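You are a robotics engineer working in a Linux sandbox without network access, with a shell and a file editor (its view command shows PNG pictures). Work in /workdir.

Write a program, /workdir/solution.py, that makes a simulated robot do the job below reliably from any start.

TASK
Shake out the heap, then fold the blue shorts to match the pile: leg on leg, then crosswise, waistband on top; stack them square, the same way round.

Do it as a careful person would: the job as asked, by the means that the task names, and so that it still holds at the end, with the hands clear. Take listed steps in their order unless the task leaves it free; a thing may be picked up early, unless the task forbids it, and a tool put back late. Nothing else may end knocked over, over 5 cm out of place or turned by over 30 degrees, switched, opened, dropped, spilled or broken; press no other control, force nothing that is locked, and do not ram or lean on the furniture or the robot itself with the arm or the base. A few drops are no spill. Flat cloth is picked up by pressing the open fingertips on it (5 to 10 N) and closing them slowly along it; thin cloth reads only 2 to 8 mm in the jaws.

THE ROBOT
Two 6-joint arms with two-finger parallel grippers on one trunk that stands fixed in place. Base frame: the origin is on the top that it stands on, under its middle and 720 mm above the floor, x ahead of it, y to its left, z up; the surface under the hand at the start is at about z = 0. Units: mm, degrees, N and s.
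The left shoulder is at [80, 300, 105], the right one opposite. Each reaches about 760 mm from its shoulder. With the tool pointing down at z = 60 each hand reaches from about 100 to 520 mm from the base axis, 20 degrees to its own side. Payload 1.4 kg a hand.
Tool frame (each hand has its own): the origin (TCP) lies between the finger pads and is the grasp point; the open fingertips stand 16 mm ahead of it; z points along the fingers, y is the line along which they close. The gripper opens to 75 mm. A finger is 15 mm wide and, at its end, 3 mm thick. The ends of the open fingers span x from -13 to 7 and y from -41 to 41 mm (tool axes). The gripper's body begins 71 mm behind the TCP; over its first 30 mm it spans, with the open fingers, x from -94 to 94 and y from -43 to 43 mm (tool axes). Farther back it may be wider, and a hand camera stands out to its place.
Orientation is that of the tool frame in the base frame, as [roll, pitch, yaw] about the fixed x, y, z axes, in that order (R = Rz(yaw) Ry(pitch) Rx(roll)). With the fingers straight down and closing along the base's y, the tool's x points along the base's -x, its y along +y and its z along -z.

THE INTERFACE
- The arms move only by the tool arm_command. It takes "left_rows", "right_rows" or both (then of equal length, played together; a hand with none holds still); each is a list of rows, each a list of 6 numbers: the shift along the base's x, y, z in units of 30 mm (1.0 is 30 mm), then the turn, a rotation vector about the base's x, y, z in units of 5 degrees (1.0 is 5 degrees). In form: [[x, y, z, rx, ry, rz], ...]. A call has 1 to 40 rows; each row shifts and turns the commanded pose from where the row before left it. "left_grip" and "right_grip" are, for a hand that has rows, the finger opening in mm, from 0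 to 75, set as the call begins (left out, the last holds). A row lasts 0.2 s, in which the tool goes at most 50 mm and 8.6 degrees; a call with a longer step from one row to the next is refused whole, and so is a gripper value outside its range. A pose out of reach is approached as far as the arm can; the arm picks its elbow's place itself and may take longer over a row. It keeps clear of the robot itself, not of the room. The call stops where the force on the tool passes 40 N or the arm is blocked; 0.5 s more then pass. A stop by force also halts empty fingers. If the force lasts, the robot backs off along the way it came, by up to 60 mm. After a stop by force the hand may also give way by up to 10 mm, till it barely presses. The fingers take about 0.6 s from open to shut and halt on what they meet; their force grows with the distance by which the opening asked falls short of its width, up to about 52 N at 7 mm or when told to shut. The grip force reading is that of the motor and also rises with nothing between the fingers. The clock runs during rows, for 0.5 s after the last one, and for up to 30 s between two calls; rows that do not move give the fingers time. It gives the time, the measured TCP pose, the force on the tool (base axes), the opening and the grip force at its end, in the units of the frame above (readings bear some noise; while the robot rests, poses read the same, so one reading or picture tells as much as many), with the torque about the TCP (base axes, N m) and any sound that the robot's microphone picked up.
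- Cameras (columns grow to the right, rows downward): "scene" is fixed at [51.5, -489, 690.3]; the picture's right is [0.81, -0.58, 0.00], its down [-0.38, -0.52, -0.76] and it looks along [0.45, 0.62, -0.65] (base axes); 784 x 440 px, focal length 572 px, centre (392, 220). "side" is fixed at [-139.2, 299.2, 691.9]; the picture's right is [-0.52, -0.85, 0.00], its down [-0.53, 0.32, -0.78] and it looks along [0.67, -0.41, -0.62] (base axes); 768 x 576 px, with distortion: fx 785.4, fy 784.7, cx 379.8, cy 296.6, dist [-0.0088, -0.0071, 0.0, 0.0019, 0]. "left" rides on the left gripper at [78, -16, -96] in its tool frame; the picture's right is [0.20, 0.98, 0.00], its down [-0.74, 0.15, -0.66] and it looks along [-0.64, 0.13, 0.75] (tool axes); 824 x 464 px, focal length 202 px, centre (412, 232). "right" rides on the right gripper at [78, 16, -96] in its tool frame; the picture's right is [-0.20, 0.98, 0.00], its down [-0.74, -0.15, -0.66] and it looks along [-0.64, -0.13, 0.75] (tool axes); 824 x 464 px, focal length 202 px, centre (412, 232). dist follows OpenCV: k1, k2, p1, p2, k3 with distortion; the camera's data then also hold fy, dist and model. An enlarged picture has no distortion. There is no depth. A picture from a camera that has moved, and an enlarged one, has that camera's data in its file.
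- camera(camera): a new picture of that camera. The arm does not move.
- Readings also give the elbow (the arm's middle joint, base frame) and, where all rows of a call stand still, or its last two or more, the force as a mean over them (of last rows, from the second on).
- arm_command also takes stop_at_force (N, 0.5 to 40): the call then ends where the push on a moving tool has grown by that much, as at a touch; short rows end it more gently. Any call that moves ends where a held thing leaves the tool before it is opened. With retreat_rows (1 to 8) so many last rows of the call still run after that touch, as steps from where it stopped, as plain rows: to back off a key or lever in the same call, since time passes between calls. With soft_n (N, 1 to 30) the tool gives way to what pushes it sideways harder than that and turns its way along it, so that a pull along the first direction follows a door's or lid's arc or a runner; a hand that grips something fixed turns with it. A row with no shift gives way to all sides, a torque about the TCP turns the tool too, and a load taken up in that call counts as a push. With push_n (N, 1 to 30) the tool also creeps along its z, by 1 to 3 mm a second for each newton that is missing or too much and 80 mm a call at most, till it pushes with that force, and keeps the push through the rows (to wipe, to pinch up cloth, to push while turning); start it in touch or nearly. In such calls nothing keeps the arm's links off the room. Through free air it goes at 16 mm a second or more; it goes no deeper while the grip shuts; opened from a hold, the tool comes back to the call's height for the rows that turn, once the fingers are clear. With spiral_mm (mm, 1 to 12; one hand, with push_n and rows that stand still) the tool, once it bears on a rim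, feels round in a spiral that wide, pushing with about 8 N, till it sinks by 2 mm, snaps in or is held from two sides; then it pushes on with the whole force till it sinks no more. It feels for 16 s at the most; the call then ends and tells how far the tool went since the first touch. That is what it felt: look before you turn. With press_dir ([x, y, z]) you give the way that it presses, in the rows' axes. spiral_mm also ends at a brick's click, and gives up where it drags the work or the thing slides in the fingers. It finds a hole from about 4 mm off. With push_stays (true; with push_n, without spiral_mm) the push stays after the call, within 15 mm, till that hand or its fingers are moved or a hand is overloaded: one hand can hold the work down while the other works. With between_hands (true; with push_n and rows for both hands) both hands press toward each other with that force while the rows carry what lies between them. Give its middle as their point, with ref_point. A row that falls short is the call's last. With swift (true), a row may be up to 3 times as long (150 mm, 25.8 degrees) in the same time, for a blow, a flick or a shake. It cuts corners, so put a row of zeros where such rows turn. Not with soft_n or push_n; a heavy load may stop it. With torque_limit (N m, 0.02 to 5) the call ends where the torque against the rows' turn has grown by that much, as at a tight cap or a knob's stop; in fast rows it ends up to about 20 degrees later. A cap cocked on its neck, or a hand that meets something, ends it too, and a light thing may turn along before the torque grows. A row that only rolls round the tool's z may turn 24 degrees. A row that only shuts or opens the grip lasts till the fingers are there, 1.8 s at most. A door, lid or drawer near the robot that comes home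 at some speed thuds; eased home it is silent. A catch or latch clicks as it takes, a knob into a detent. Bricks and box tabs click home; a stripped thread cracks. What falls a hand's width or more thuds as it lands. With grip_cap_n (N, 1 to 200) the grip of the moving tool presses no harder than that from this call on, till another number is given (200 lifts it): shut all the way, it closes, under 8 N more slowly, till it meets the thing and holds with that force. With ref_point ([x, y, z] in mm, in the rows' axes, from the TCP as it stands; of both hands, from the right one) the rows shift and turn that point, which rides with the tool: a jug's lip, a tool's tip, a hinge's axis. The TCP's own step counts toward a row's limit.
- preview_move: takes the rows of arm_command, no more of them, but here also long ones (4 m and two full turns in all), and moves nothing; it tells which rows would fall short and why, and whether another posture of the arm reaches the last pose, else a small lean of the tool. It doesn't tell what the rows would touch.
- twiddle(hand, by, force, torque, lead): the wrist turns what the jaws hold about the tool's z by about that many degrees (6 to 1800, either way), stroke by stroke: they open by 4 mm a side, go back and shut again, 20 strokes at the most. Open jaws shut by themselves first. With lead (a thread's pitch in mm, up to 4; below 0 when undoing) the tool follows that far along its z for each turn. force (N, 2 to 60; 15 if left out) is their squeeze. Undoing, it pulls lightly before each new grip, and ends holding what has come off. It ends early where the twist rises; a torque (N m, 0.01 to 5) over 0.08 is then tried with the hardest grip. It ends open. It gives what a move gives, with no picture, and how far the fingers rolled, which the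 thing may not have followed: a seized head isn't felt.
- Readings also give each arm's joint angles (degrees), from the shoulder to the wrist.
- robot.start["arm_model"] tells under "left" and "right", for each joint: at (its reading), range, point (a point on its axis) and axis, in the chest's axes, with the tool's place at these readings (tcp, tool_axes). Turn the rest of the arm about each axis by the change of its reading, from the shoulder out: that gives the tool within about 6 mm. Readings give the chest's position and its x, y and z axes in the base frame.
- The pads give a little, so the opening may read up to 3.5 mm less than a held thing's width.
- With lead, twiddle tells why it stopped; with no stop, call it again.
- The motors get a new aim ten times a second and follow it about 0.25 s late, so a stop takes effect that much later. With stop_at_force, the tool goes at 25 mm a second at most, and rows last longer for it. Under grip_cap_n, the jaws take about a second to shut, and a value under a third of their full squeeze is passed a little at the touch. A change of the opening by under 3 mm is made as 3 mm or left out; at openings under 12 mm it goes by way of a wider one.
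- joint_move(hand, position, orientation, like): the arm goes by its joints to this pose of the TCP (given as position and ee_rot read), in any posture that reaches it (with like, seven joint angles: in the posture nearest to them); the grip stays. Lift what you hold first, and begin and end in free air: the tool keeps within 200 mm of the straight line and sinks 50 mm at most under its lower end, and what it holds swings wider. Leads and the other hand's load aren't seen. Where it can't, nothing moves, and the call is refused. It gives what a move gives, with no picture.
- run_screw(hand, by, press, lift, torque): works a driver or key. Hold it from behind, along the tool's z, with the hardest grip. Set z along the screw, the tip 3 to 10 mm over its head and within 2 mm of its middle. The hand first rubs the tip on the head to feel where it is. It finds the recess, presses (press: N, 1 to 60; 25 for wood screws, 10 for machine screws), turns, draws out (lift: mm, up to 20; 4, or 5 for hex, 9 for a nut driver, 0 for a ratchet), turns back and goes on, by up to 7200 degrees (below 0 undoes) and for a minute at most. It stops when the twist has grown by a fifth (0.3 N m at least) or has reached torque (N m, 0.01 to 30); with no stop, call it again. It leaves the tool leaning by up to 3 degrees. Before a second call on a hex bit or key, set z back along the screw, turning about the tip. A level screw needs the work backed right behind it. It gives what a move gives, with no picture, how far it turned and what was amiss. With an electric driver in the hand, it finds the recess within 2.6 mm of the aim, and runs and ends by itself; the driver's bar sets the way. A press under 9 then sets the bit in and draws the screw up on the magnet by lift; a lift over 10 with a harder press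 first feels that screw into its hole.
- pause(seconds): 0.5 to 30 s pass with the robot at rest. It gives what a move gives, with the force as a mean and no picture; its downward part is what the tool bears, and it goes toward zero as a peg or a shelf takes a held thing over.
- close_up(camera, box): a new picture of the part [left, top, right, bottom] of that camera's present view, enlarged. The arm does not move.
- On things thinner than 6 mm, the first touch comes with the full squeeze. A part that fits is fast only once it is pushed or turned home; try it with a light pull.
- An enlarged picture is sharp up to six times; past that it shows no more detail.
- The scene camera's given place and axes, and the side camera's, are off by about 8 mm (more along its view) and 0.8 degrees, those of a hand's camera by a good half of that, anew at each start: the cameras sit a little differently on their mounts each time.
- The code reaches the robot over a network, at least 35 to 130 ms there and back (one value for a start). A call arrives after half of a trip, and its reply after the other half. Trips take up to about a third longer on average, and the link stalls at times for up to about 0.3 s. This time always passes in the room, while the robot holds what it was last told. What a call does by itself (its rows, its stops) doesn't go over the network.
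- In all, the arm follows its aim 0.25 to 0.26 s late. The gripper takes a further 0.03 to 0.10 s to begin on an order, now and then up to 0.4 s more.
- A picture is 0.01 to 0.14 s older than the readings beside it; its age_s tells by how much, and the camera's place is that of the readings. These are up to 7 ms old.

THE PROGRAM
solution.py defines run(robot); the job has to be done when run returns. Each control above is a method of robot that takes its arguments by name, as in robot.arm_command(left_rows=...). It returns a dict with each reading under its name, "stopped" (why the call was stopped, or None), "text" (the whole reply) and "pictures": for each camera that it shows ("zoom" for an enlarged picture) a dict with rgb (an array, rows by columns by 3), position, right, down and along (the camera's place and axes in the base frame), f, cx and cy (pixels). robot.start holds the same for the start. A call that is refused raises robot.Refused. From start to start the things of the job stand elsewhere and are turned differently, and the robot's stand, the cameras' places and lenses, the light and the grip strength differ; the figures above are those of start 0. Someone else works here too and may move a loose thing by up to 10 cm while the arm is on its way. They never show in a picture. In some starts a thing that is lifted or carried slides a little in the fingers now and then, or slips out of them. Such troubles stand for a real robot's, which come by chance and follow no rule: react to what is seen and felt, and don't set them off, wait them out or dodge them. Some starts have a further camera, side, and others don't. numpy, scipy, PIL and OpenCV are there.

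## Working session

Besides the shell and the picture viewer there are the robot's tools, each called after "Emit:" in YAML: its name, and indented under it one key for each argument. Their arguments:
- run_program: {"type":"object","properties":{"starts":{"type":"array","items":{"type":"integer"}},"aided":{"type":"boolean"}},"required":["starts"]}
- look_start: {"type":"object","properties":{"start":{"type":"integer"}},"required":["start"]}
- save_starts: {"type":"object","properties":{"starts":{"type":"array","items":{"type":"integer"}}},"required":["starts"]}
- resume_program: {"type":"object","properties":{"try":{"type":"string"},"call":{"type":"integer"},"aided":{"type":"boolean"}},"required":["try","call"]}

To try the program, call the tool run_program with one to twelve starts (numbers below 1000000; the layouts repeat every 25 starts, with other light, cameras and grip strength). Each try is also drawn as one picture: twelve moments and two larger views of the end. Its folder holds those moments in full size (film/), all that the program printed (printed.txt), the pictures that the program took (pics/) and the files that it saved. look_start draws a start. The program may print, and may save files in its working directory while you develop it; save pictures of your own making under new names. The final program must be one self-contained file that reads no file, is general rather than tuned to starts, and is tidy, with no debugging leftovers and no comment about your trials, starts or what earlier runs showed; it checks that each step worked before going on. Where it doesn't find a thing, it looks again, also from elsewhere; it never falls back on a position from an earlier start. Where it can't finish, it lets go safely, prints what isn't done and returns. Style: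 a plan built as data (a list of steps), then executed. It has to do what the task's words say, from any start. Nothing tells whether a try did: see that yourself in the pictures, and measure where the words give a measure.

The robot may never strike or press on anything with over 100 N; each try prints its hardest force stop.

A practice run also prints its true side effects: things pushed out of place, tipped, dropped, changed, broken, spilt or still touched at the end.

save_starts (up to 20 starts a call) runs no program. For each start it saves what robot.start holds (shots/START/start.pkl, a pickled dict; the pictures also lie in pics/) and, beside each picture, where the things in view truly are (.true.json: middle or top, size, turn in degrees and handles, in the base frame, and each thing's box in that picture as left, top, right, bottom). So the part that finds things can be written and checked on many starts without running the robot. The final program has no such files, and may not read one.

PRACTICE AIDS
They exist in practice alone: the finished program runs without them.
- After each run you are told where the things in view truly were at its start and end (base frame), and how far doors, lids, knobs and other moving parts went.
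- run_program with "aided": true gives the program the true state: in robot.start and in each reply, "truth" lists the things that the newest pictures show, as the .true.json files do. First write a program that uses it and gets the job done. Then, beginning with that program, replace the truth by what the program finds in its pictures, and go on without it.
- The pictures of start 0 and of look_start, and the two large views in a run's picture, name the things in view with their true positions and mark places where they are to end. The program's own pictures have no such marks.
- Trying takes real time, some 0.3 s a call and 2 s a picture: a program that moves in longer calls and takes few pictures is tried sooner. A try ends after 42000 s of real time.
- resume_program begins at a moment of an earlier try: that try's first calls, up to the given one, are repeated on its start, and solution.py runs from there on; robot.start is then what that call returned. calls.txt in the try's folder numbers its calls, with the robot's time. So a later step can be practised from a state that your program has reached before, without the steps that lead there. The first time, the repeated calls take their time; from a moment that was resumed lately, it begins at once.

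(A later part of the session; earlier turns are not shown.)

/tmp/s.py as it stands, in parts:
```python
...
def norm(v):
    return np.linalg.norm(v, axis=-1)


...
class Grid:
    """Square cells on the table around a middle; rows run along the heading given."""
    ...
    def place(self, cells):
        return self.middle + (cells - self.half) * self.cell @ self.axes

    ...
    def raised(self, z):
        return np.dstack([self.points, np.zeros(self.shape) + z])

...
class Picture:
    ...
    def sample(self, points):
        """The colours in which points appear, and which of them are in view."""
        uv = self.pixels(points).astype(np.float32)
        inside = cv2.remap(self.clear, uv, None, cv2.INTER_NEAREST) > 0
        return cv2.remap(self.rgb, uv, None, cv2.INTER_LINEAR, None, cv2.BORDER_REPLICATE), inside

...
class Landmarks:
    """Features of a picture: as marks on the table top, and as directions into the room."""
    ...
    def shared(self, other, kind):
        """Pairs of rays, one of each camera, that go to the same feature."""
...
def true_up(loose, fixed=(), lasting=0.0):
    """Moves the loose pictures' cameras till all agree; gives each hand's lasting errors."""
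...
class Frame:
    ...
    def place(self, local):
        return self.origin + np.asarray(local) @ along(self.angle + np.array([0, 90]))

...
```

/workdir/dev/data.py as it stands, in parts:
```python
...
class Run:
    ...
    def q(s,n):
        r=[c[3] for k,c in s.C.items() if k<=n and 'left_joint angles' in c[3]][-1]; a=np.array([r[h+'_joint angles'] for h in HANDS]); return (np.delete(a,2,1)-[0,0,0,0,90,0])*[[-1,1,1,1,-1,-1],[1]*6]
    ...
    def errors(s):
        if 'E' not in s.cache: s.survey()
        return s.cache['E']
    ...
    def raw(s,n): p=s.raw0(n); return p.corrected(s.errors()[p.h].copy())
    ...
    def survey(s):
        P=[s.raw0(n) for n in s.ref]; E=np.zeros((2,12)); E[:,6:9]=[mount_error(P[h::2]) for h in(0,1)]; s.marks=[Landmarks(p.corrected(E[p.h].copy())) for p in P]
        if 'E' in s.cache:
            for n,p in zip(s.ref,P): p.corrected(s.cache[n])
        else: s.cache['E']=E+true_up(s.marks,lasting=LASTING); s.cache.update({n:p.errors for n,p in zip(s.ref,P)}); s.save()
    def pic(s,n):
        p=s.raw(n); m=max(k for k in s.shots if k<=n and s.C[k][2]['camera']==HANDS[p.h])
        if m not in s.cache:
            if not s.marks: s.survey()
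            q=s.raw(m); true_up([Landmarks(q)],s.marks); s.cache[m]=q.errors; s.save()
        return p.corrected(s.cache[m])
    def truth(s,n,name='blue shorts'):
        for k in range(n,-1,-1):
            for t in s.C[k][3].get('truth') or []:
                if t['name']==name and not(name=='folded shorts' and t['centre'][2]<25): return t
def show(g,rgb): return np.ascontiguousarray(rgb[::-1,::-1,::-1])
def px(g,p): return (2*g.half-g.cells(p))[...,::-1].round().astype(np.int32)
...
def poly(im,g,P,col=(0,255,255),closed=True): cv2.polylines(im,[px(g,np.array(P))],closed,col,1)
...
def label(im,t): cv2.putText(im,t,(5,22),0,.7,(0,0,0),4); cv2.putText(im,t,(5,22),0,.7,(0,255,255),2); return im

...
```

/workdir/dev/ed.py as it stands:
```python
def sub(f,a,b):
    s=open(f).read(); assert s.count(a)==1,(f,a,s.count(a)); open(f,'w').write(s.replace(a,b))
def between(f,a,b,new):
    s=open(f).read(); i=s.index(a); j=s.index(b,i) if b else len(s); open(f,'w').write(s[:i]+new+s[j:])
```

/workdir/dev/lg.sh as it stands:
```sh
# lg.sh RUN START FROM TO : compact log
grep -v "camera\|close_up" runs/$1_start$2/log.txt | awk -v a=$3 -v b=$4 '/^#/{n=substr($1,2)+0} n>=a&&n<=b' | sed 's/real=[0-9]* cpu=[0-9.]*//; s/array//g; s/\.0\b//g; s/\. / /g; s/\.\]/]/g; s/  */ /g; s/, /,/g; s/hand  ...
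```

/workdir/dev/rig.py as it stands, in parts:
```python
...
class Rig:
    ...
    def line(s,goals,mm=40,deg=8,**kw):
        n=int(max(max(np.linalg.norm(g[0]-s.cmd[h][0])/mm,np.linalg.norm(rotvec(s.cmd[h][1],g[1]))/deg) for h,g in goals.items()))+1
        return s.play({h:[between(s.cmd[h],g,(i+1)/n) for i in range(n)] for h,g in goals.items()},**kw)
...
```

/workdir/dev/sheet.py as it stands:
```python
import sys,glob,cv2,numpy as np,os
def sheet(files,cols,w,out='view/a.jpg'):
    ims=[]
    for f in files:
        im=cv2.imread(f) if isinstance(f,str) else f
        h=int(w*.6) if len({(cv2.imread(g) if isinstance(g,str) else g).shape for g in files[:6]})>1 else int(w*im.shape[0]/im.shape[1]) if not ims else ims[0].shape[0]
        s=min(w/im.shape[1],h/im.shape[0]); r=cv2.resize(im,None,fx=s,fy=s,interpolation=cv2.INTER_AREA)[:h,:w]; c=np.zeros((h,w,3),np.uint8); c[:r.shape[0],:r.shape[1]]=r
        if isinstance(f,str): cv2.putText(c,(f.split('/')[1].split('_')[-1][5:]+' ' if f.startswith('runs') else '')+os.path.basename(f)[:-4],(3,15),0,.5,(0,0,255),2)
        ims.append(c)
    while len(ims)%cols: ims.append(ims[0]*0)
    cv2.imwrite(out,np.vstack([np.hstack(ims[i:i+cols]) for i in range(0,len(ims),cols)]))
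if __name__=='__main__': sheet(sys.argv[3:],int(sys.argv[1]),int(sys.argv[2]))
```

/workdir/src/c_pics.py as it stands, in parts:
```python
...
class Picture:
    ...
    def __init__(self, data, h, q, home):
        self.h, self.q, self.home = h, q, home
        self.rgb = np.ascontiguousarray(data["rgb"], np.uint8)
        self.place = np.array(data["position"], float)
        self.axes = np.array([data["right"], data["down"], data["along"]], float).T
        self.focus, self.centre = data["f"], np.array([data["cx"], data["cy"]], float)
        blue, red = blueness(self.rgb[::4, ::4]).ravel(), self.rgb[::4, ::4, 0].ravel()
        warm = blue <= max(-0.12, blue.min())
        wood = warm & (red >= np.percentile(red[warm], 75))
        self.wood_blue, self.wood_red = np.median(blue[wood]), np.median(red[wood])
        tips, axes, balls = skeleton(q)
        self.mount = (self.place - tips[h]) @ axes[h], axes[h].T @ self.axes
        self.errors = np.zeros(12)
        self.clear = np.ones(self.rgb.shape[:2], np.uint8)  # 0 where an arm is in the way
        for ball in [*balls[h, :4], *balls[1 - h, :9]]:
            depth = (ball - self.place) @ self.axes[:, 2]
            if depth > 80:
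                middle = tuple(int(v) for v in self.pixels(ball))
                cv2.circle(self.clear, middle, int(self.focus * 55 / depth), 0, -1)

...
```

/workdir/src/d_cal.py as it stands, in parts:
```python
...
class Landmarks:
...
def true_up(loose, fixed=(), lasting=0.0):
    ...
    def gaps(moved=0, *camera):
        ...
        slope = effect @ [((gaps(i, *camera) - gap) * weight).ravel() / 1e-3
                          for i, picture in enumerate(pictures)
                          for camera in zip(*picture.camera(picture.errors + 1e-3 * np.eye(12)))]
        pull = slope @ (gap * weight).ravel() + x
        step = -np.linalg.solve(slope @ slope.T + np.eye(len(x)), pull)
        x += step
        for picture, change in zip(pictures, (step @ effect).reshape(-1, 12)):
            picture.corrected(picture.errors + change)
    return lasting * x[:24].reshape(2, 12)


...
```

View /workdir/view/a.jpg

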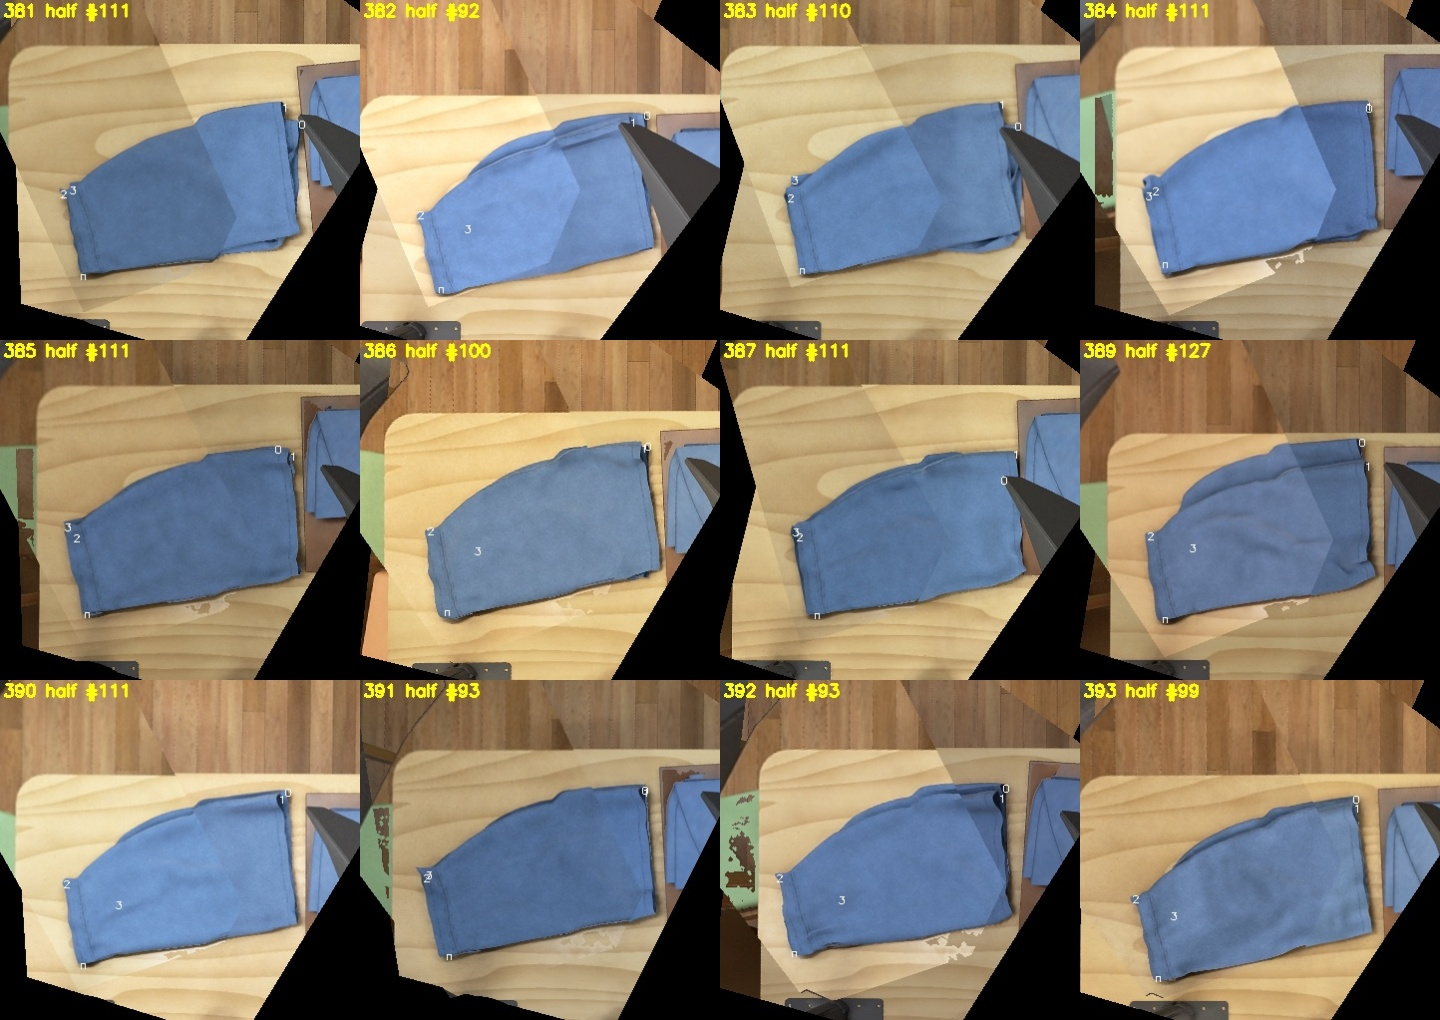

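```bash
cd /workdir; cat > /tmp/m.py <<'EOF'
import sys; sys.path.insert(0,'/workdir/dev')
from data import *
R=Run('042',387); R.survey()
print(R.shots[:32])
t=R.truth(7,'folded shorts'); F=Frame(np.array(t['centre'][:2]),t['yaw']-90); F=Frame(F.place(-MIDDLE),F.angle)
g=Grid(F.place(MIDDLE),230,1.5,F.angle); ims=[]
for grp in ([n for n in R.shots if 125<n<140],[n for n in R.shots if 145<n<156]):
  for ns in (grp[:2],grp[2:3]):
    P=[R.raw(n) for n in ns]; e0=[p.errors.copy() for p in P]; M=[Landmarks(p) for p in P]
    print(ns,[[len(m.shared(o,k)) for o in R.marks] for m in M for k in (0,1)])
    true_up(M,R.marks)
    for n,p,e in zip(ns,P,e0):
        print(n,(p.errors-e).round(1), R.q(n)[p.h].round(1)); im=show(g,p.sample(g.raised(50))[0]); poly(im,g,F.place(FOLDED)); ims.append(label(im,str(n)))
cv2.imwrite('view/a.jpg',np.vstack([np.hstack(ims[:3]),np.hstack(ims[3:6])]))
EOF
python3 /tmp/m.py; grep -a "^#1[45][0-9] " runs/042_start387/log.txt | cut -c1-200 | head -18
```

```text
[3, 4, 7, 8, 11, 12, 16, 41, 42, 46, 47, 67, 68, 72, 86, 87, 91, 92, 108, 109, 112, 114, 115, 132, 133, 136, 149, 150, 153, 156, 175, 176]
[132, 133] [[38, 30, 80, 19, 8, 40], [6, 2, 80, 36, 62, 42], [4, 14, 22, 80, 16, 7], [0, 2, 49, 80, 80, 62]]
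132 [-0.1  0.1  0.   0.  -0.   0.  -0.3  0.3  0.8 -0.   0.  -0. ] [ 25.3   6.2  60.3  81.   52.7 -93.8]
133 [ 0.1 -0.1 -0.  -0.   0.1 -0.2 -0.  -0.1  0.1 -0.  -0.  -0. ] [ 25.3 -21.   52.2  81.7   5.1  86.8]
[136] [[8, 80, 26, 14, 1, 32], [4, 80, 2, 3, 1, 9]]
136 [-0.1 -0.1 -0.  -0.  -0.2  0.1  0.4  0.2 -0.1 -0.   0.   0. ] [-69.2 -11.1  79.7  81.5 -34.5 105. ]
[149, 150] [[40, 29, 80, 12, 6, 39], [11, 3, 80, 34, 60, 47], [1, 11, 8, 26, 2, 3], [0, 2, 51, 80, 70, 45]]
149 [ 0.1  0.1  0.  -0.  -0.1  0.  -1.3 -0.6 -0.1  0.  -0.   0. ] [ 26.2   4.4  61.9  81.4  52.5 -92.3]
150 [  0.4 -10.6  -0.7  -0.8   1.1  -1.   -1.4   7.1  -2.1  -1.9  -0.3  -0.3] [ 23.  -19.8  50.4  84.8   3.   86.2]
[153] [[8, 80, 24, 14, 3, 32], [11, 80, 7, 3, 2, 11]]
153 [-0.1 -0.1 -0.  -0.  -0.1  0.1  0.5  0.4  0.3 -0.   0.   0. ] [-69.5 -10.8  79.8  81.3 -34.5 104.9]
#140 t=234.2 real=3741 cpu=0.02 4  L[292. 428. 276.] F[1. 1. 2.] w75.1/0 R[ 341. -336.  134.] F[-0.  0. -1.] w40.0/0 n[ 353 -516   50] 
#141 t=236.0 real=3749 cpu=0.24 5 {'swift': True, 'right_grip': 40} L[292. 428. 275.] F[ 1. -0.  1.] w75.1/0 R[ 555. -257.  143.] F[-4. -1. -3.] w40.0/0 n[ 353 -516   50] 
#142 t=238.5 real=3822 cpu=0.04 9  L[292. 428. 275.] F[1. 0. 1.] w75.1/0 R[ 594. -256.  105.] F[-9.  0.  8.] w40.0/0 n[ 353 -510   58] 
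#143 t=239.9 real=3862 cpu=0.02 4  L[292. 428. 275.] F[ 1. -0.  2.] w75.1/0 R[ 578. -257.  146.] F[ 0. -1. -0.] w40.0/0 n[ 353 -507   59] 
#144 t=241.6 real=3867 cpu=0.32 4 {'swift': True, 'right_grip': 40} L[292. 428. 275.] F[ 2. -0.  1.] w75.1/0 R[ 555. -462.  157.] F[-1.  1. -0.] w40.0/0 n[ 353 -507   59] 
#145 t=244.0 real=3901 cpu=0.03 9  L[291. 429. 275.] F[ 0. -0.  1.] w75.1/0 R[ 571. -467.   88.] F[-4.  0.  3.] w40.0/0 n[ 353 -507   59] 
#146 t=245.4 real=3936 cpu=0.02 4  L[291. 429. 275.] F[ 1. -0.  2.] w75.1/0 R[ 567. -466.  122.] F[ 1. -1. -1.] w40.0/0 n[ 353 -507   58] 
#147 t=248.7 real=3945 cpu=0.05 13 {'swift': True, 'left_grip': 75, 'right_grip': 75} L[414. 298. 404.] F[-1. -1. -2.] w75.1/0 R[ 249. -181.  493.] F[-0. -1.  2.] w74.9/0 n[ 353 -507   58] 
#148 t=249.5 real=3946 cpu=0.00 1  L[414. 298. 404.] F[-0. -1. -2.] w75.1/0 R[ 250. -181.  489.] F[ 1. -2.  0.] w74.9/0 n[ 353 -507   58] 
#149 t=None real=3947 cpu=0.00 camera left ([[418, -208, 63], [455, -200, 44], [328, -335, 59], [375, -341, 61], [353, -507, 58]], 0.29, 85.0)
#150 t=None real=3947 cpu=0.00 camera right ([[418, -208, 63], [455, -200, 44], [328, -335, 59], [375, -341, 61], [353, -507, 58]], 0.29, 85.0)
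#151 t=252.6 real=3951 cpu=0.59 9 {'swift': True, 'right_grip': 75} L[416. 298. 404.] F[-2. -1. -2.] w75.1/0 R[ 278. -520.  351.] F[ 1. -1.  0.] w74.9/0 n[ 353 -507   58] 
#152 t=253.3 real=3951 cpu=0.00 1  L[416. 298. 404.] F[-1. -1. -2.] w75.1/0 R[ 279. -517.  351.] F[-0. -0.  0.] w74.9/0 n[ 353 -507   58] 
#153 t=None real=3952 cpu=0.00 camera right ([[418, -208, 63], [455, -200, 44], [328, -335, 59], [375, -341, 61], [353, -507, 58]], 0.29, 85.0)
#154 t=None real=3953 cpu=0.26 close_up right [151, 3, 442, 275] ([[418, -208, 63], [455, -200, 44], [328, -335, 59], [375, -341, 61], [353, -507, 58]], 0.29, 85.0)
#155 t=258.2 real=3958 cpu=0.19 18 {'swift': True, 'right_grip': 50.0} L[293. 425. 274.] F[1. 0. 1.] w75.1/0 R[ 345. -412.  131.] F[ 0. -1.  0.] w49.9/0 n[ 353 -507   58] 
#156 t=None real=3959 cpu=0.00 camera right ([[418, -208, 63], [455, -200, 44], [328, -335, 59], [375, -341, 61], [353, -507, 58]], 0.29, 85.0)
#157 t=259.7 real=3963 cpu=0.02 3  L[292. 429. 274.] F[0. 0. 1.] w75.1/0 R[ 345. -411.  100.] F[-0.  0.  1.] w49.9/0 n[ 353 -507   58] 
```

View /workdir/view/a.jpg

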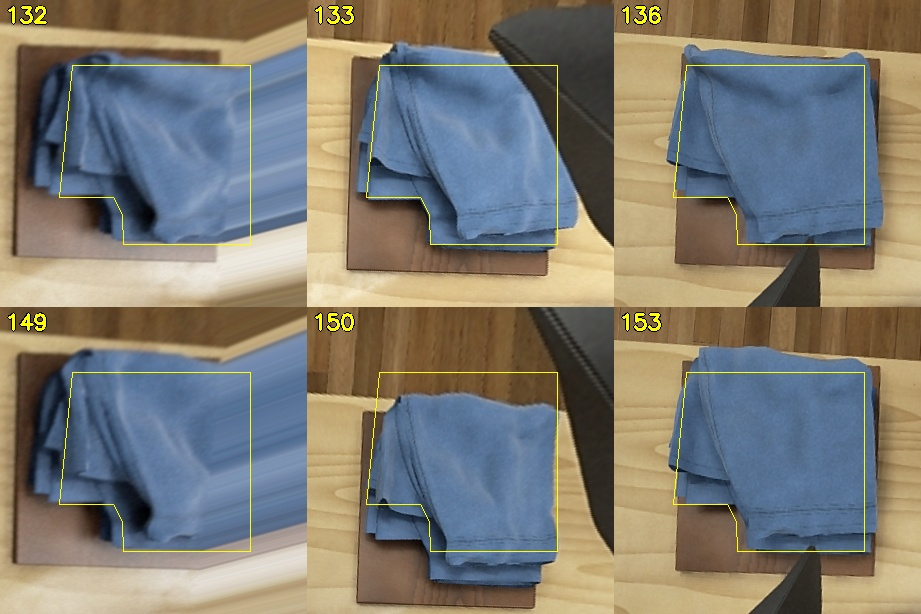

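```bash
cd /workdir; cat > /tmp/m.py <<'EOF'
import sys; sys.path.insert(0,'/workdir/dev')
from data import *
R=Run('042',387); R.survey()
t=R.truth(7,'folded shorts'); F=Frame(np.array(t['centre'][:2]),t['yaw']-90); F=Frame(F.place(-MIDDLE),F.angle)
g=Grid((330,-150),(400,450),2.); ims=[]
for n in (8,133,150):
    p=R.raw(n); im=show(g,p.sample(g.raised(0))[0]); poly(im,g,F.place(FOLDED)); ims.append(label(im,str(n)))
    m=Landmarks(p); print(n,p.wood_blue,p.wood_red,[k and len(k[0]) for k in m.kinds])
    for j,o in enumerate(R.marks):
        r=m.shared(o,0)
        if len(r):
            hit=lambda p,r:(p.place+(r@p.axes.T)*(-p.place[2]/(r@p.axes.T)[:,2:]))[:,:2]
            a,b=hit(p,r[:,0]),hit(o.picture,r[:,1]); print('  ',j,len(r),np.percentile(a-b,[25,50,75],axis=0).round().tolist())
            if j==3:
                for u,v in zip(a,b): cv2.line(im,tuple(px(g,u).tolist()),tuple(px(g,v).tolist()),(0,0,255),2)
cv2.imwrite('view/a.jpg',np.hstack(ims))
EOF
python3 /tmp/m.py
```

```text
8 -0.32378712 210.0 [497, 429]
   0 7 [[2.0, -6.0], [4.0, -2.0], [8.0, 16.0]]
   1 23 [[2.0, -7.0], [3.0, -3.0], [5.0, -1.0]]
   2 25 [[0.0, -6.0], [2.0, -3.0], [4.0, 22.0]]
   3 80 [[0.0, -1.0], [1.0, -1.0], [2.0, -1.0]]
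   4 13 [[2.0, -135.0], [5.0, -63.0], [8.0, 12.0]]
   5 20 [[2.0, -54.0], [5.0, -4.0], [7.0, 5.0]]
133 -0.31671515 225.0 [506, 466]
   0 4 [[-1.0, -33.0], [1.0, 2.0], [8.0, 16.0]]
   1 14 [[-1.0, -3.0], [-1.0, -0.0], [1.0, 3.0]]
   2 22 [[-3.0, 2.0], [-1.0, 13.0], [1.0, 26.0]]
   3 80 [[-2.0, 1.0], [-1.0, 2.0], [-1.0, 3.0]]
   4 16 [[-3.0, -68.0], [4.0, -57.0], [14.0, 19.0]]
   5 7 [[-4.0, -45.0], [-1.0, 7.0], [6.0, 33.0]]
150 -0.3415613 199.0 [495, 393]
   0 1 [[-82.0, -33.0], [-82.0, -33.0], [-82.0, -33.0]]
   1 11 [[-120.0, -29.0], [-98.0, -27.0], [-83.0, -25.0]]
   2 8 [[-87.0, -43.0], [-82.0, -25.0], [-48.0, -22.0]]
   3 26 [[-81.0, -23.0], [-73.0, -18.0], [-72.0, -11.0]]
   4 2 [[-65.0, -105.0], [-14.0, -75.0], [37.0, -46.0]]
   5 3 [[78.0, -36.0], [114.0, -13.0], [139.0, -2.0]]
```

View /workdir/view/a.jpg

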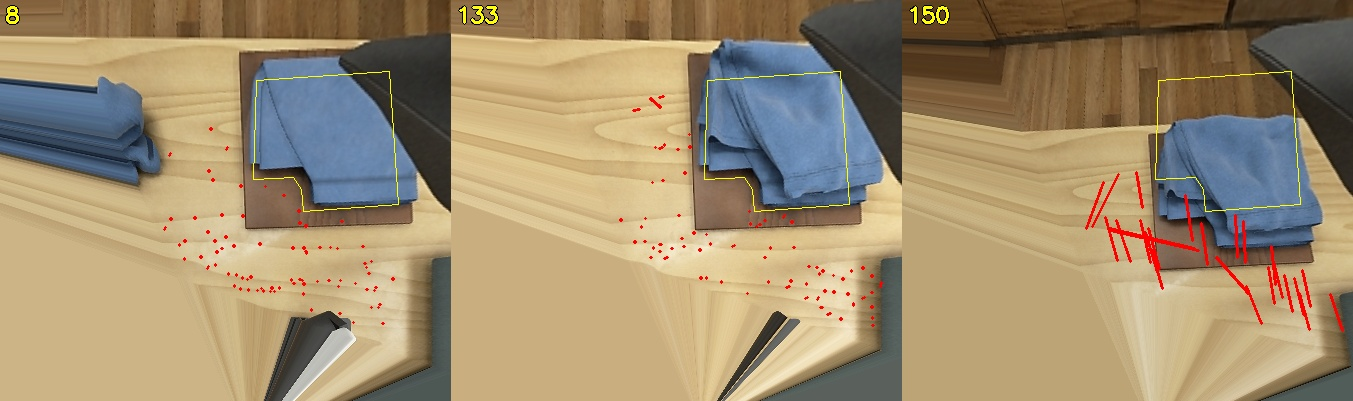

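```bash
cd /workdir; nproc; cat > /tmp/scan.py <<'EOF'
import sys; sys.path.insert(0,'/workdir/dev')
from data import *
cv2.setNumThreads(1)
run,s=sys.argv[1],int(sys.argv[2]); R=Run(run,s); out=[]
R.survey()
for n in R.ref:
    h=HANDS.index(R.C[n][2]['camera']); out.append(round(float(abs(R.cache[n]-R.errors()[h])[:6].max()),1))
out.append('|')
for n in R.shots:
    if n in R.ref: continue
    h=HANDS.index(R.C[n][2]['camera'])
    if abs(R.q(n)[h]-LOOKS[:,h]).max(1).min()>8: continue
    e=abs(R.pic(n).errors-R.errors()[h])[:6].max(); out.append(round(float(e),1) if e<1.5 else (n,round(float(e),1)))
print(run,s,*out)
EOF
time (for d in runs/042_* runs/040_*; do b=${d##*/}; echo ${b%%_*} ${b##*start}; done | OMP_NUM_THREADS=1 xargs -P 4 -L1 python3 /tmp/scan.py 2>&1 | cut -c1-200)
```

```text
2
042 382 0.1 0.4 0.3 0.3 0.1 0.1 | 0.2 0.1 0.2 0.1 0.2 0.1 0.0 0.2 0.4 0.2 0.3 0.5 0.2
042 384 0.1 0.3 0.1 0.1 0.1 0.1 | 0.2 0.1 0.1 0.1 0.2 0.2 0.1 0.1 0.1 0.1 0.5 0.3 0.2 0.4 0.2
042 381 0.4 0.2 0.2 0.1 0.1 0.2 | 0.2 0.2 0.2 0.1 0.2 0.2 0.2 0.1 0.1 0.1 0.2 0.1 0.3 0.4 0.1
042 383 0.2 0.1 0.2 0.1 0.2 0.1 | 0.2 0.1 0.1 0.1 0.1 0.2 0.1 0.1 0.1 0.1 0.2 0.1 0.2 0.5 0.1
042 386 0.2 0.2 0.2 0.0 0.2 0.1 | 0.2 0.1 0.1 0.1 0.2 0.1 0.1 0.1 0.3 0.1 0.2 0.5 0.2
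042 385 0.4 0.2 0.1 0.1 0.1 0.1 | 0.1 0.1 0.2 0.2 0.1 0.2 0.2 0.1 0.1 0.1 0.2 0.1 0.1 0.4 0.2
042 389 0.3 0.2 0.3 0.1 0.1 0.1 | 0.2 0.1 0.2 0.1 0.3 0.1 0.2 0.1 0.1 0.2 0.1 0.2 0.2 0.3 0.3 0.5 0.2
042 387 0.3 0.1 0.1 0.3 0.1 0.3 | 0.2 0.3 0.2 0.3 0.2 0.3 0.1 0.3 0.3 0.1 0.2 0.2 0.1 0.1 0.1 0.1 0.4 0.1 0.4 0.1 0.4 0.1 0.4 0.1 0.4 0.1 0.4 0.2 0.3
042 391 0.3 0.1 0.1 0.1 0.1 0.1 | 0.2 0.0 0.2 0.1 0.2 0.1 0.1 0.1 0.1 0.1 0.2 0.4 0.1
042 390 0.5 0.2 0.2 0.1 0.1 0.2 | 0.3 0.1 0.3 0.1 0.1 0.2 0.3 0.1 0.1 0.1 0.1 0.1 0.3 0.2 0.1
042 392 0.4 0.4 0.1 0.1 0.2 0.1 | 0.2 0.2 0.4 0.2 0.3 0.1 0.1 0.3 0.1 0.1 0.2 0.2 0.2 0.4 0.2
042 393 0.1 0.1 0.2 0.1 0.1 0.1 | 0.2 0.1 0.1 0.1 0.1 0.1 0.1 0.1 0.1 0.1 0.2 0.2 0.1
040 375 0.3 0.3 0.2 0.2 0.2 0.2 | 0.2 0.1 0.2 0.1 0.1 0.2 0.2 0.2 0.1 0.2 0.2 0.3 0.2 0.2 0.3 0.2 0.3 0.3 0.3 0.2 0.3
040 376 0.3 0.1 0.2 0.1 0.2 0.1 | 0.3 0.0 0.1 0.1 0.1 0.2 0.2 0.1 0.1 0.2 0.1 0.1 0.2 0.1 0.1 0.2 0.1 0.1 0.2 0.2 0.1 0.3 0.1 0.1
040 378 0.2 0.1 0.2 0.1 0.1 0.1 | 0.2 0.1 0.1 0.1 0.1 0.1 0.1 0.2 0.3 0.1 0.2 0.1 0.1 0.3 0.5 0.1
040 377 0.2 0.3 0.2 0.2 0.1 0.1 | 0.2 0.1 0.1 0.1 0.1 0.1 0.1 0.1 0.1 0.4 0.1 0.2 0.4 0.1 0.2 0.4 0.2 0.2 0.3 0.1 0.2 0.4 0.1 0.2 0.3 0.2 0.4 0.3
040 379 0.2 0.2 0.2 0.1 0.2 0.1 | 0.3 0.0 0.2 0.1 0.3 0.3 0.3 0.0 0.1 0.1 0.3 0.1 0.1 0.3 0.1 0.1 0.2 0.1 0.2 0.1 0.2
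040 400 0.3 0.3 0.2 0.2 0.0 0.2 | 0.2 0.1 0.2 0.2 0.1 0.2 0.1 0.2 0.4 0.3 0.2 0.2 0.2 0.2 0.5 0.3
040 380 0.3 0.2 0.2 0.2 0.1 0.1 | 0.2 0.1 0.1 0.2 0.2 0.2 0.2 0.1 0.1 0.2 0.1 0.2 0.2 0.1 0.1 0.2 0.2 0.1 0.2 0.2 0.1 0.3 0.6 0.2
040 401 0.2 0.3 0.2 0.1 0.2 0.2 | 0.3 0.1 0.2 0.1 0.3 0.1 0.1 0.2 0.1 0.2 0.2 0.1 0.1 0.2 0.1 0.1 0.3 0.5 0.1
040 404 0.1 0.1 0.2 0.0 0.2 0.1 | 0.3 0.1 0.3 0.1 0.2 0.1 0.2 0.1 0.2 0.1 0.2 0.2 0.3 0.2 0.2 0.2 0.1 0.1 0.1 0.1 0.1 0.2 0.4 0.1
040 410 0.4 0.1 0.1 0.0 0.0 0.1 | 0.2 0.1 0.2 0.0 0.2 0.1 0.1 0.2 0.1 0.1 0.2 0.3 0.1
040 405 0.5 0.2 0.4 0.2 0.1 0.1 | 0.3 0.1 0.2 0.1 0.2 0.2 0.2 0.1 0.1 0.4 0.3 0.2 0.3 0.2 0.2 0.4 0.2 0.2
040 409 0.2 0.5 0.3 0.3 0.1 0.1 | 0.2 0.1 0.1 0.2 0.2 0.1 0.1 0.2 0.3 0.4 0.2 0.3 0.3 0.2 0.3 0.4 0.2 0.2 0.4 0.3 0.3 0.4 0.3 0.3 0.3
real	1m47.595s
user	3m4.054s
sys	0m25.259s
```

```bash
cd /workdir; cat > /tmp/e7.py <<'EOF'
import sys; sys.path.insert(0,'/workdir/dev')
from ed import *
f='src/d_cal.py'
sub(f,'''    return lasting * x[:24].reshape(2, 12)
''','''    tied, agreeing = np.vstack([who for who, _ in ties]), norm(gaps()) < 2
    for i, picture in enumerate(pictures):
        picture.agreement = agreeing[(tied == i).any(1)].sum() / ((tied == i).sum() + 5)
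    return lasting * x[:24].reshape(2, 12)
''')
sub('src/c_pics.py','''        self.errors = np.zeros(12)
''','''        self.errors = np.zeros(12)
        self.agreement = 0.0  # the share of its features that lie where other pictures have them
''')
EOF
python3 /tmp/e7.py; cat > /tmp/scan.py <<'EOF'
import sys; sys.path.insert(0,'/workdir/dev')
from data import *
cv2.setNumThreads(1)
run,s=sys.argv[1],int(sys.argv[2]); R=Run(run,s); out=[]
R.cache={}; R.survey()
out=[int(100*m.picture.agreement) for m in R.marks]+['|']
for n in R.shots:
    if n in R.ref: continue
    h=HANDS.index(R.C[n][2]['camera'])
    if abs(R.q(n)[h]-LOOKS[:,h]).max(1).min()>8: continue
    p=R.raw(n); true_up([Landmarks(p)],R.marks); e=int(100*p.agreement); out.append(e if e>55 else (n,e))
print(run,s,*out)
EOF
time (for d in runs/042_* runs/040_*; do b=${d##*/}; echo ${b%%_*} ${b##*start}; done | OMP_NUM_THREADS=1 xargs -P 2 -L1 python3 /tmp/scan.py 2>&1 | cut -c1-160)
```

```text
042 382 48 58 79 68 66 72 | 87 84 86 86 88 83 84 81 76 75 80 79 72
042 381 58 61 79 82 78 76 | 88 86 85 84 83 82 82 85 83 85 84 80 84 85 82
042 383 49 53 76 78 73 75 | 88 88 84 85 84 84 81 85 86 81 84 80 82 85 78
042 384 65 64 77 74 74 76 | 85 85 85 86 84 86 84 86 83 88 85 74 85 80 76
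042 385 58 60 76 75 75 73 | 88 83 85 81 84 85 85 87 87 82 85 80 84 85 81
042 386 52 45 74 78 74 80 | 88 86 82 85 84 84 86 81 82 73 82 82 70
042 389 60 53 75 82 78 80 | 90 90 89 86 84 87 86 86 85 86 83 80 81 74 79 85 69
042 387 55 53 68 75 63 72 | 85 85 82 85 82 83 80 86 84 78 82 75 82 (150, 0) 73 83 83 86 83 83 84 85 85 84 83 84 84 82 84
042 390 57 63 73 77 69 73 | 82 86 76 85 77 84 80 86 85 85 85 82 82 85 82
042 391 47 55 79 83 78 77 | 91 89 86 84 85 88 87 83 87 79 84 82 82
042 392 60 66 79 77 75 79 | 90 88 88 85 83 87 85 87 88 85 84 74 85 86 74
042 393 61 46 74 75 71 75 | 84 86 82 86 85 88 87 80 79 71 81 77 73
040 375 60 67 74 73 68 79 | 84 88 83 88 82 85 81 87 85 80 81 81 80 81 78 81 82 79 83 83 78
040 376 46 47 68 75 75 69 | 84 83 82 80 78 87 75 85 84 81 86 75 79 86 78 79 84 76 79 84 75 78 85 70
040 378 70 55 76 76 75 77 | 90 88 88 85 88 87 85 86 80 74 85 81 75 82 79 75
040 377 55 77 79 72 70 81 | 82 86 82 80 85 87 86 85 82 81 84 84 81 82 84 77 84 81 80 85 85 77 87 82 81 83 87 84
040 379 64 64 78 77 75 81 | 87 85 86 87 88 88 86 86 88 86 81 78 84 78 80 88 82 80 85 82 81
040 380 54 52 78 76 73 76 | 83 87 77 80 83 86 79 82 85 84 79 83 83 78 79 81 79 80 81 81 77 80 82 77
040 400 54 53 76 75 70 79 | 83 83 83 80 82 86 82 82 78 79 81 77 80 83 83 77
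040 401 48 51 68 76 75 73 | 77 87 78 86 73 86 86 79 87 77 79 83 80 79 85 79 80 88 76
040 404 65 62 79 80 81 78 | 90 84 86 86 87 86 85 86 89 85 86 84 88 85 84 83 84 75 83 81 74 88 82 76
040 405 64 57 74 71 67 75 | 86 83 85 82 84 85 82 82 83 82 80 77 83 81 75 83 83 75
040 410 56 75 80 84 76 83 | 80 88 82 85 81 89 87 85 90 86 86 88 83
040 409 60 67 79 80 72 81 | 85 89 86 87 88 89 88 82 84 78 81 82 79 82 84 79 82 83 79 81 82 79 84 83 79
real	1m40.002s
user	2m51.328s
sys	0m23.619s
```

```bash
cd /workdir; grep -a "^#34[0-9] \|^#35[0-9] " runs/042_start387/log.txt | sed 's/ real=[0-9]* cpu=[0-9.]*//' | cut -c1-330 | tail -10; grep -a -h "adrift\|^anchor" runs/042_*/log.txt | tr '\n' ';'
```

```text
#342 t=565.1 17 {'swift': True} L[357. 330. 617.] F[-0.  1. -1.] w75.1/0 R[356.  24. 623.] F[ 2.  1. -0.] w2.2/50 n[430   2 128]  stops so far: 7
#343 t=567.8 8 {'swift': True} L[352. 329. 621.] F[ 0.  0. -1.] w75.1/0 R[364.  33. 600.] F[-1. -1. -4.] w2.2/49 n[405 -17  85] STOP stopped in row 8 (right hand): the arm was blocked; the commanded pose is now the measured one stops so far: 8 stopped in row 8 (right hand): the arm was blocked; the commanded pose is now the meas
#344 t=569.3 2  L[345. 333. 629.] F[0. 0. 1.] w75.1/0 R[356.  33. 608.] F[-2.  0. -3.] w2.2/50 n[412 -30  98] STOP stopped in row 2 (right hand): the arm was blocked; the commanded pose is now the measured one stops so far: 9 stopped in row 2 (right hand): the arm was blocked; the commanded pose is now the measured one
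#345 t=570.8 2  L[354. 332. 625.] F[ 1. -0. -0.] w75.1/0 R[352.  29. 613.] F[-0. -1. -3.] w2.2/50 n[417 -33 103] STOP stopped in row 2 (right hand): the arm was blocked; the commanded pose is now the measured one stops so far: 10 stopped in row 2 (right hand): the arm was blocked; the commanded pose is now the measured one
#346 t=572.5 3  L[358. 330. 623.] F[-0.  0.  2.] w75.1/0 R[356.  32. 609.] F[ 0. -1. -4.] w2.2/50 n[407 -22  98] STOP stopped in row 3 (right hand): the arm was blocked; the commanded pose is now the measured one stops so far: 11 stopped in row 3 (right hand): the arm was blocked; the commanded pose is now the measured one
#347 t=574.0 2  L[358. 331. 624.] F[ 1. -1.  0.] w75.1/0 R[355.  32. 606.] F[-0. -1. -4.] w2.2/50 n[403 -25  95] STOP stopped in row 2 (right hand): the arm was blocked; the commanded pose is now the measured one stops so far: 12 stopped in row 2 (right hand): the arm was blocked; the commanded pose is now the measured one
#348 t=575.5 2  L[353. 332. 628.] F[-1. -0. -0.] w75.1/0 R[357.  34. 605.] F[-1. -1. -4.] w2.2/51 n[416 -18  92] STOP stopped in row 2 (right hand): the arm was blocked; the commanded pose is now the measured one stops so far: 13 stopped in row 2 (right hand): the arm was blocked; the commanded pose is now the measured one
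#349 t=577.2 1 {'right_grip': 45} L[353. 332. 628.] F[-0. -0.  0.] w75.1/0 R[355.  32. 611.] F[-2. -0. -3.] w44.8/0 n[422 -24   2]  stops so far: 13
#350 t=578.7 4  L[362. 330. 617.] F[ 0. -0.  1.] w75.1/0 R[348.  27. 667.] F[-2. -1. -2.] w44.8/0 n[422 -24   2]  stops so far: 13
#351 t=582.1 14 {'swift': True} L[253. 183. 491.] F[1. 0. 1.] w75.1/0 R[ 422. -301.  411.] F[ 1. -0.  2.] w44.8/0 n[422 -24   2]  stops so far: 13
adrift 0 [1.  0.6];anchor 0 [0.6 0.6];adrift 0 [1.1 0.5];anchor 0 [0.8 0.4];adrift 1 [0.8 0.4];anchor 1 [0.4 0.4];adrift 0 [0.2 1.2];anchor 0 [0.2 1.1];adrift 1 [0.2 1.1];anchor 1 [0.1 0.8];adrift 0 [0.3 0.9];anchor 0 [0.3 0.7];adrift 1 [0.3 0.7];anchor 1 [0.2 0.6];adrift 0 [0.7 0.9];anchor 0 [0.4 0.8];adrift 1 [0.4 0.8];anchor 1 [0.4 0.4];adrift 1 [0.5 1.6];anchor 1 [0.5 0.8];adrift 1 [0.5 1.3];anchor 1 [0.4 1. ];adrift 1 [0.7 1.4];anchor 1 [0.4 0.6];adrift 0 [0.7 0.7];anchor 0 [0.7 0.5];
```

```bash
cd /workdir; for d in runs/042_*; do echo -n "${d##*start}: "; grep -a "^end" $d/log.txt | sed 's/.*\]\] //; s/ pile.*//' | tr '\n' ' '; done; echo; cat dev/st.py; ls runs/042_start381/film | tr '\n' ' '; python3 dev/st.py 042 3 480 381 383 384 386 389 390 391 392 393
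```

```text
381: 92.0 79.0 382: 91.0 78.0 383: 91.0 84.0 384: 93.0 79.0 385: 85.0 76.0 386: 104.0 82.0 387: 99.0 85.0 389: 94.0 78.0 390: 85.0 74.0 391: 93.0 77.0 392: 99.0 80.0 393: 91.0 76.0 
# st.py RUN cols width starts : every look at the stack (third picture of each), from above
import sys,glob,json; sys.path.insert(0,'/workdir/dev')
from sheet import *
run,cols,w=sys.argv[1:4]; ims=[]
for s in sys.argv[4:]:
    dr=f'runs/{run}_start{s}'; F=sorted(glob.glob(dr+'/pics/*_right.png'),key=lambda f:int(f.split('/')[-1].split('_')[0]))
    c=None
    ref=np.array(json.load(open(F[-1][:-3]+'json'))['position'])
    F=[f for f in F if np.linalg.norm(np.array(json.load(open(f[:-3]+'json'))['position'])-ref)<25]
    for f in F:
        d=json.load(open(f[:-3]+'json')); im=cv2.imread(f)
        def top(c,h,st):
            X,Y=np.meshgrid(np.arange(c[0]+h,c[0]-h,-st),np.arange(c[1]+h,c[1]-h,-st),indexing='ij'); P=np.dstack([X,Y,0*X+50])-d['position']
            k=P@np.array([d['right'],d['down'],d['along']]).T; uv=(k[...,:2]/np.maximum(k[...,2:],1)*d['f']+[d['cx'],d['cy']]).astype('f4')
            return cv2.remap(im,uv,None,cv2.INTER_CUBIC),X,Y
        if c is None:
            o,X,Y=top((400,-280),300,3.); m=o[...,0].astype(int)-o[...,2]>25; c=(X[m].mean(),Y[m].mean()) if m.any() else (400,-280)
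        o=top(c,210,1.)[0]; cv2.putText(o,s+' '+f.split('/')[-1][:3],(3,18),0,.7,(0,255,255),2); ims.append(o)
sheet(ims,int(cols),int(w))
00_0s.png 01_18s.png 02_38s.png 03_56s.png 04_77s.png 05_96s.png 06_116s.png 07_139s.png 08_165s.png 09_189s.png 10_222s.png 11_254s.png 
```

View /workdir/view/a.jpg

```text
read_image /workdir/view/a.jpg failed: ret.returncode=1, ret.stderr=b'convert: the picture is 1440x4320 pixels; each side may be at most 4096\n'
```

```bash
cd /workdir; python3 - <<'EOF'
import cv2,numpy as np,glob
ims=[]
for s in (381,383,386,389,392,393):
    f=sorted(glob.glob(f'runs/042_start{s}/pics/*_right.png'),key=lambda f:int(f.split('/')[-1].split('_')[0]))[-2]
    im=cv2.imread(f); m=(im[...,0].astype(int)-im[...,2]>30).astype(np.uint8); n,l,st,c=cv2.connectedComponentsWithStats(m); k=1+st[1:,4].argmax(); x,y=c[k].astype(int)
    im=cv2.getRectSubPix(im,(200,170),(float(x),float(y))); im=cv2.resize(im,(460,391),interpolation=cv2.INTER_CUBIC); cv2.putText(im,str(s),(3,18),0,.7,(0,255,255),2); ims.append(im)
cv2.imwrite('view/a.jpg',np.vstack([np.hstack(ims[:3]),np.hstack(ims[3:])]))
EOF
```

```text
(no output)
```

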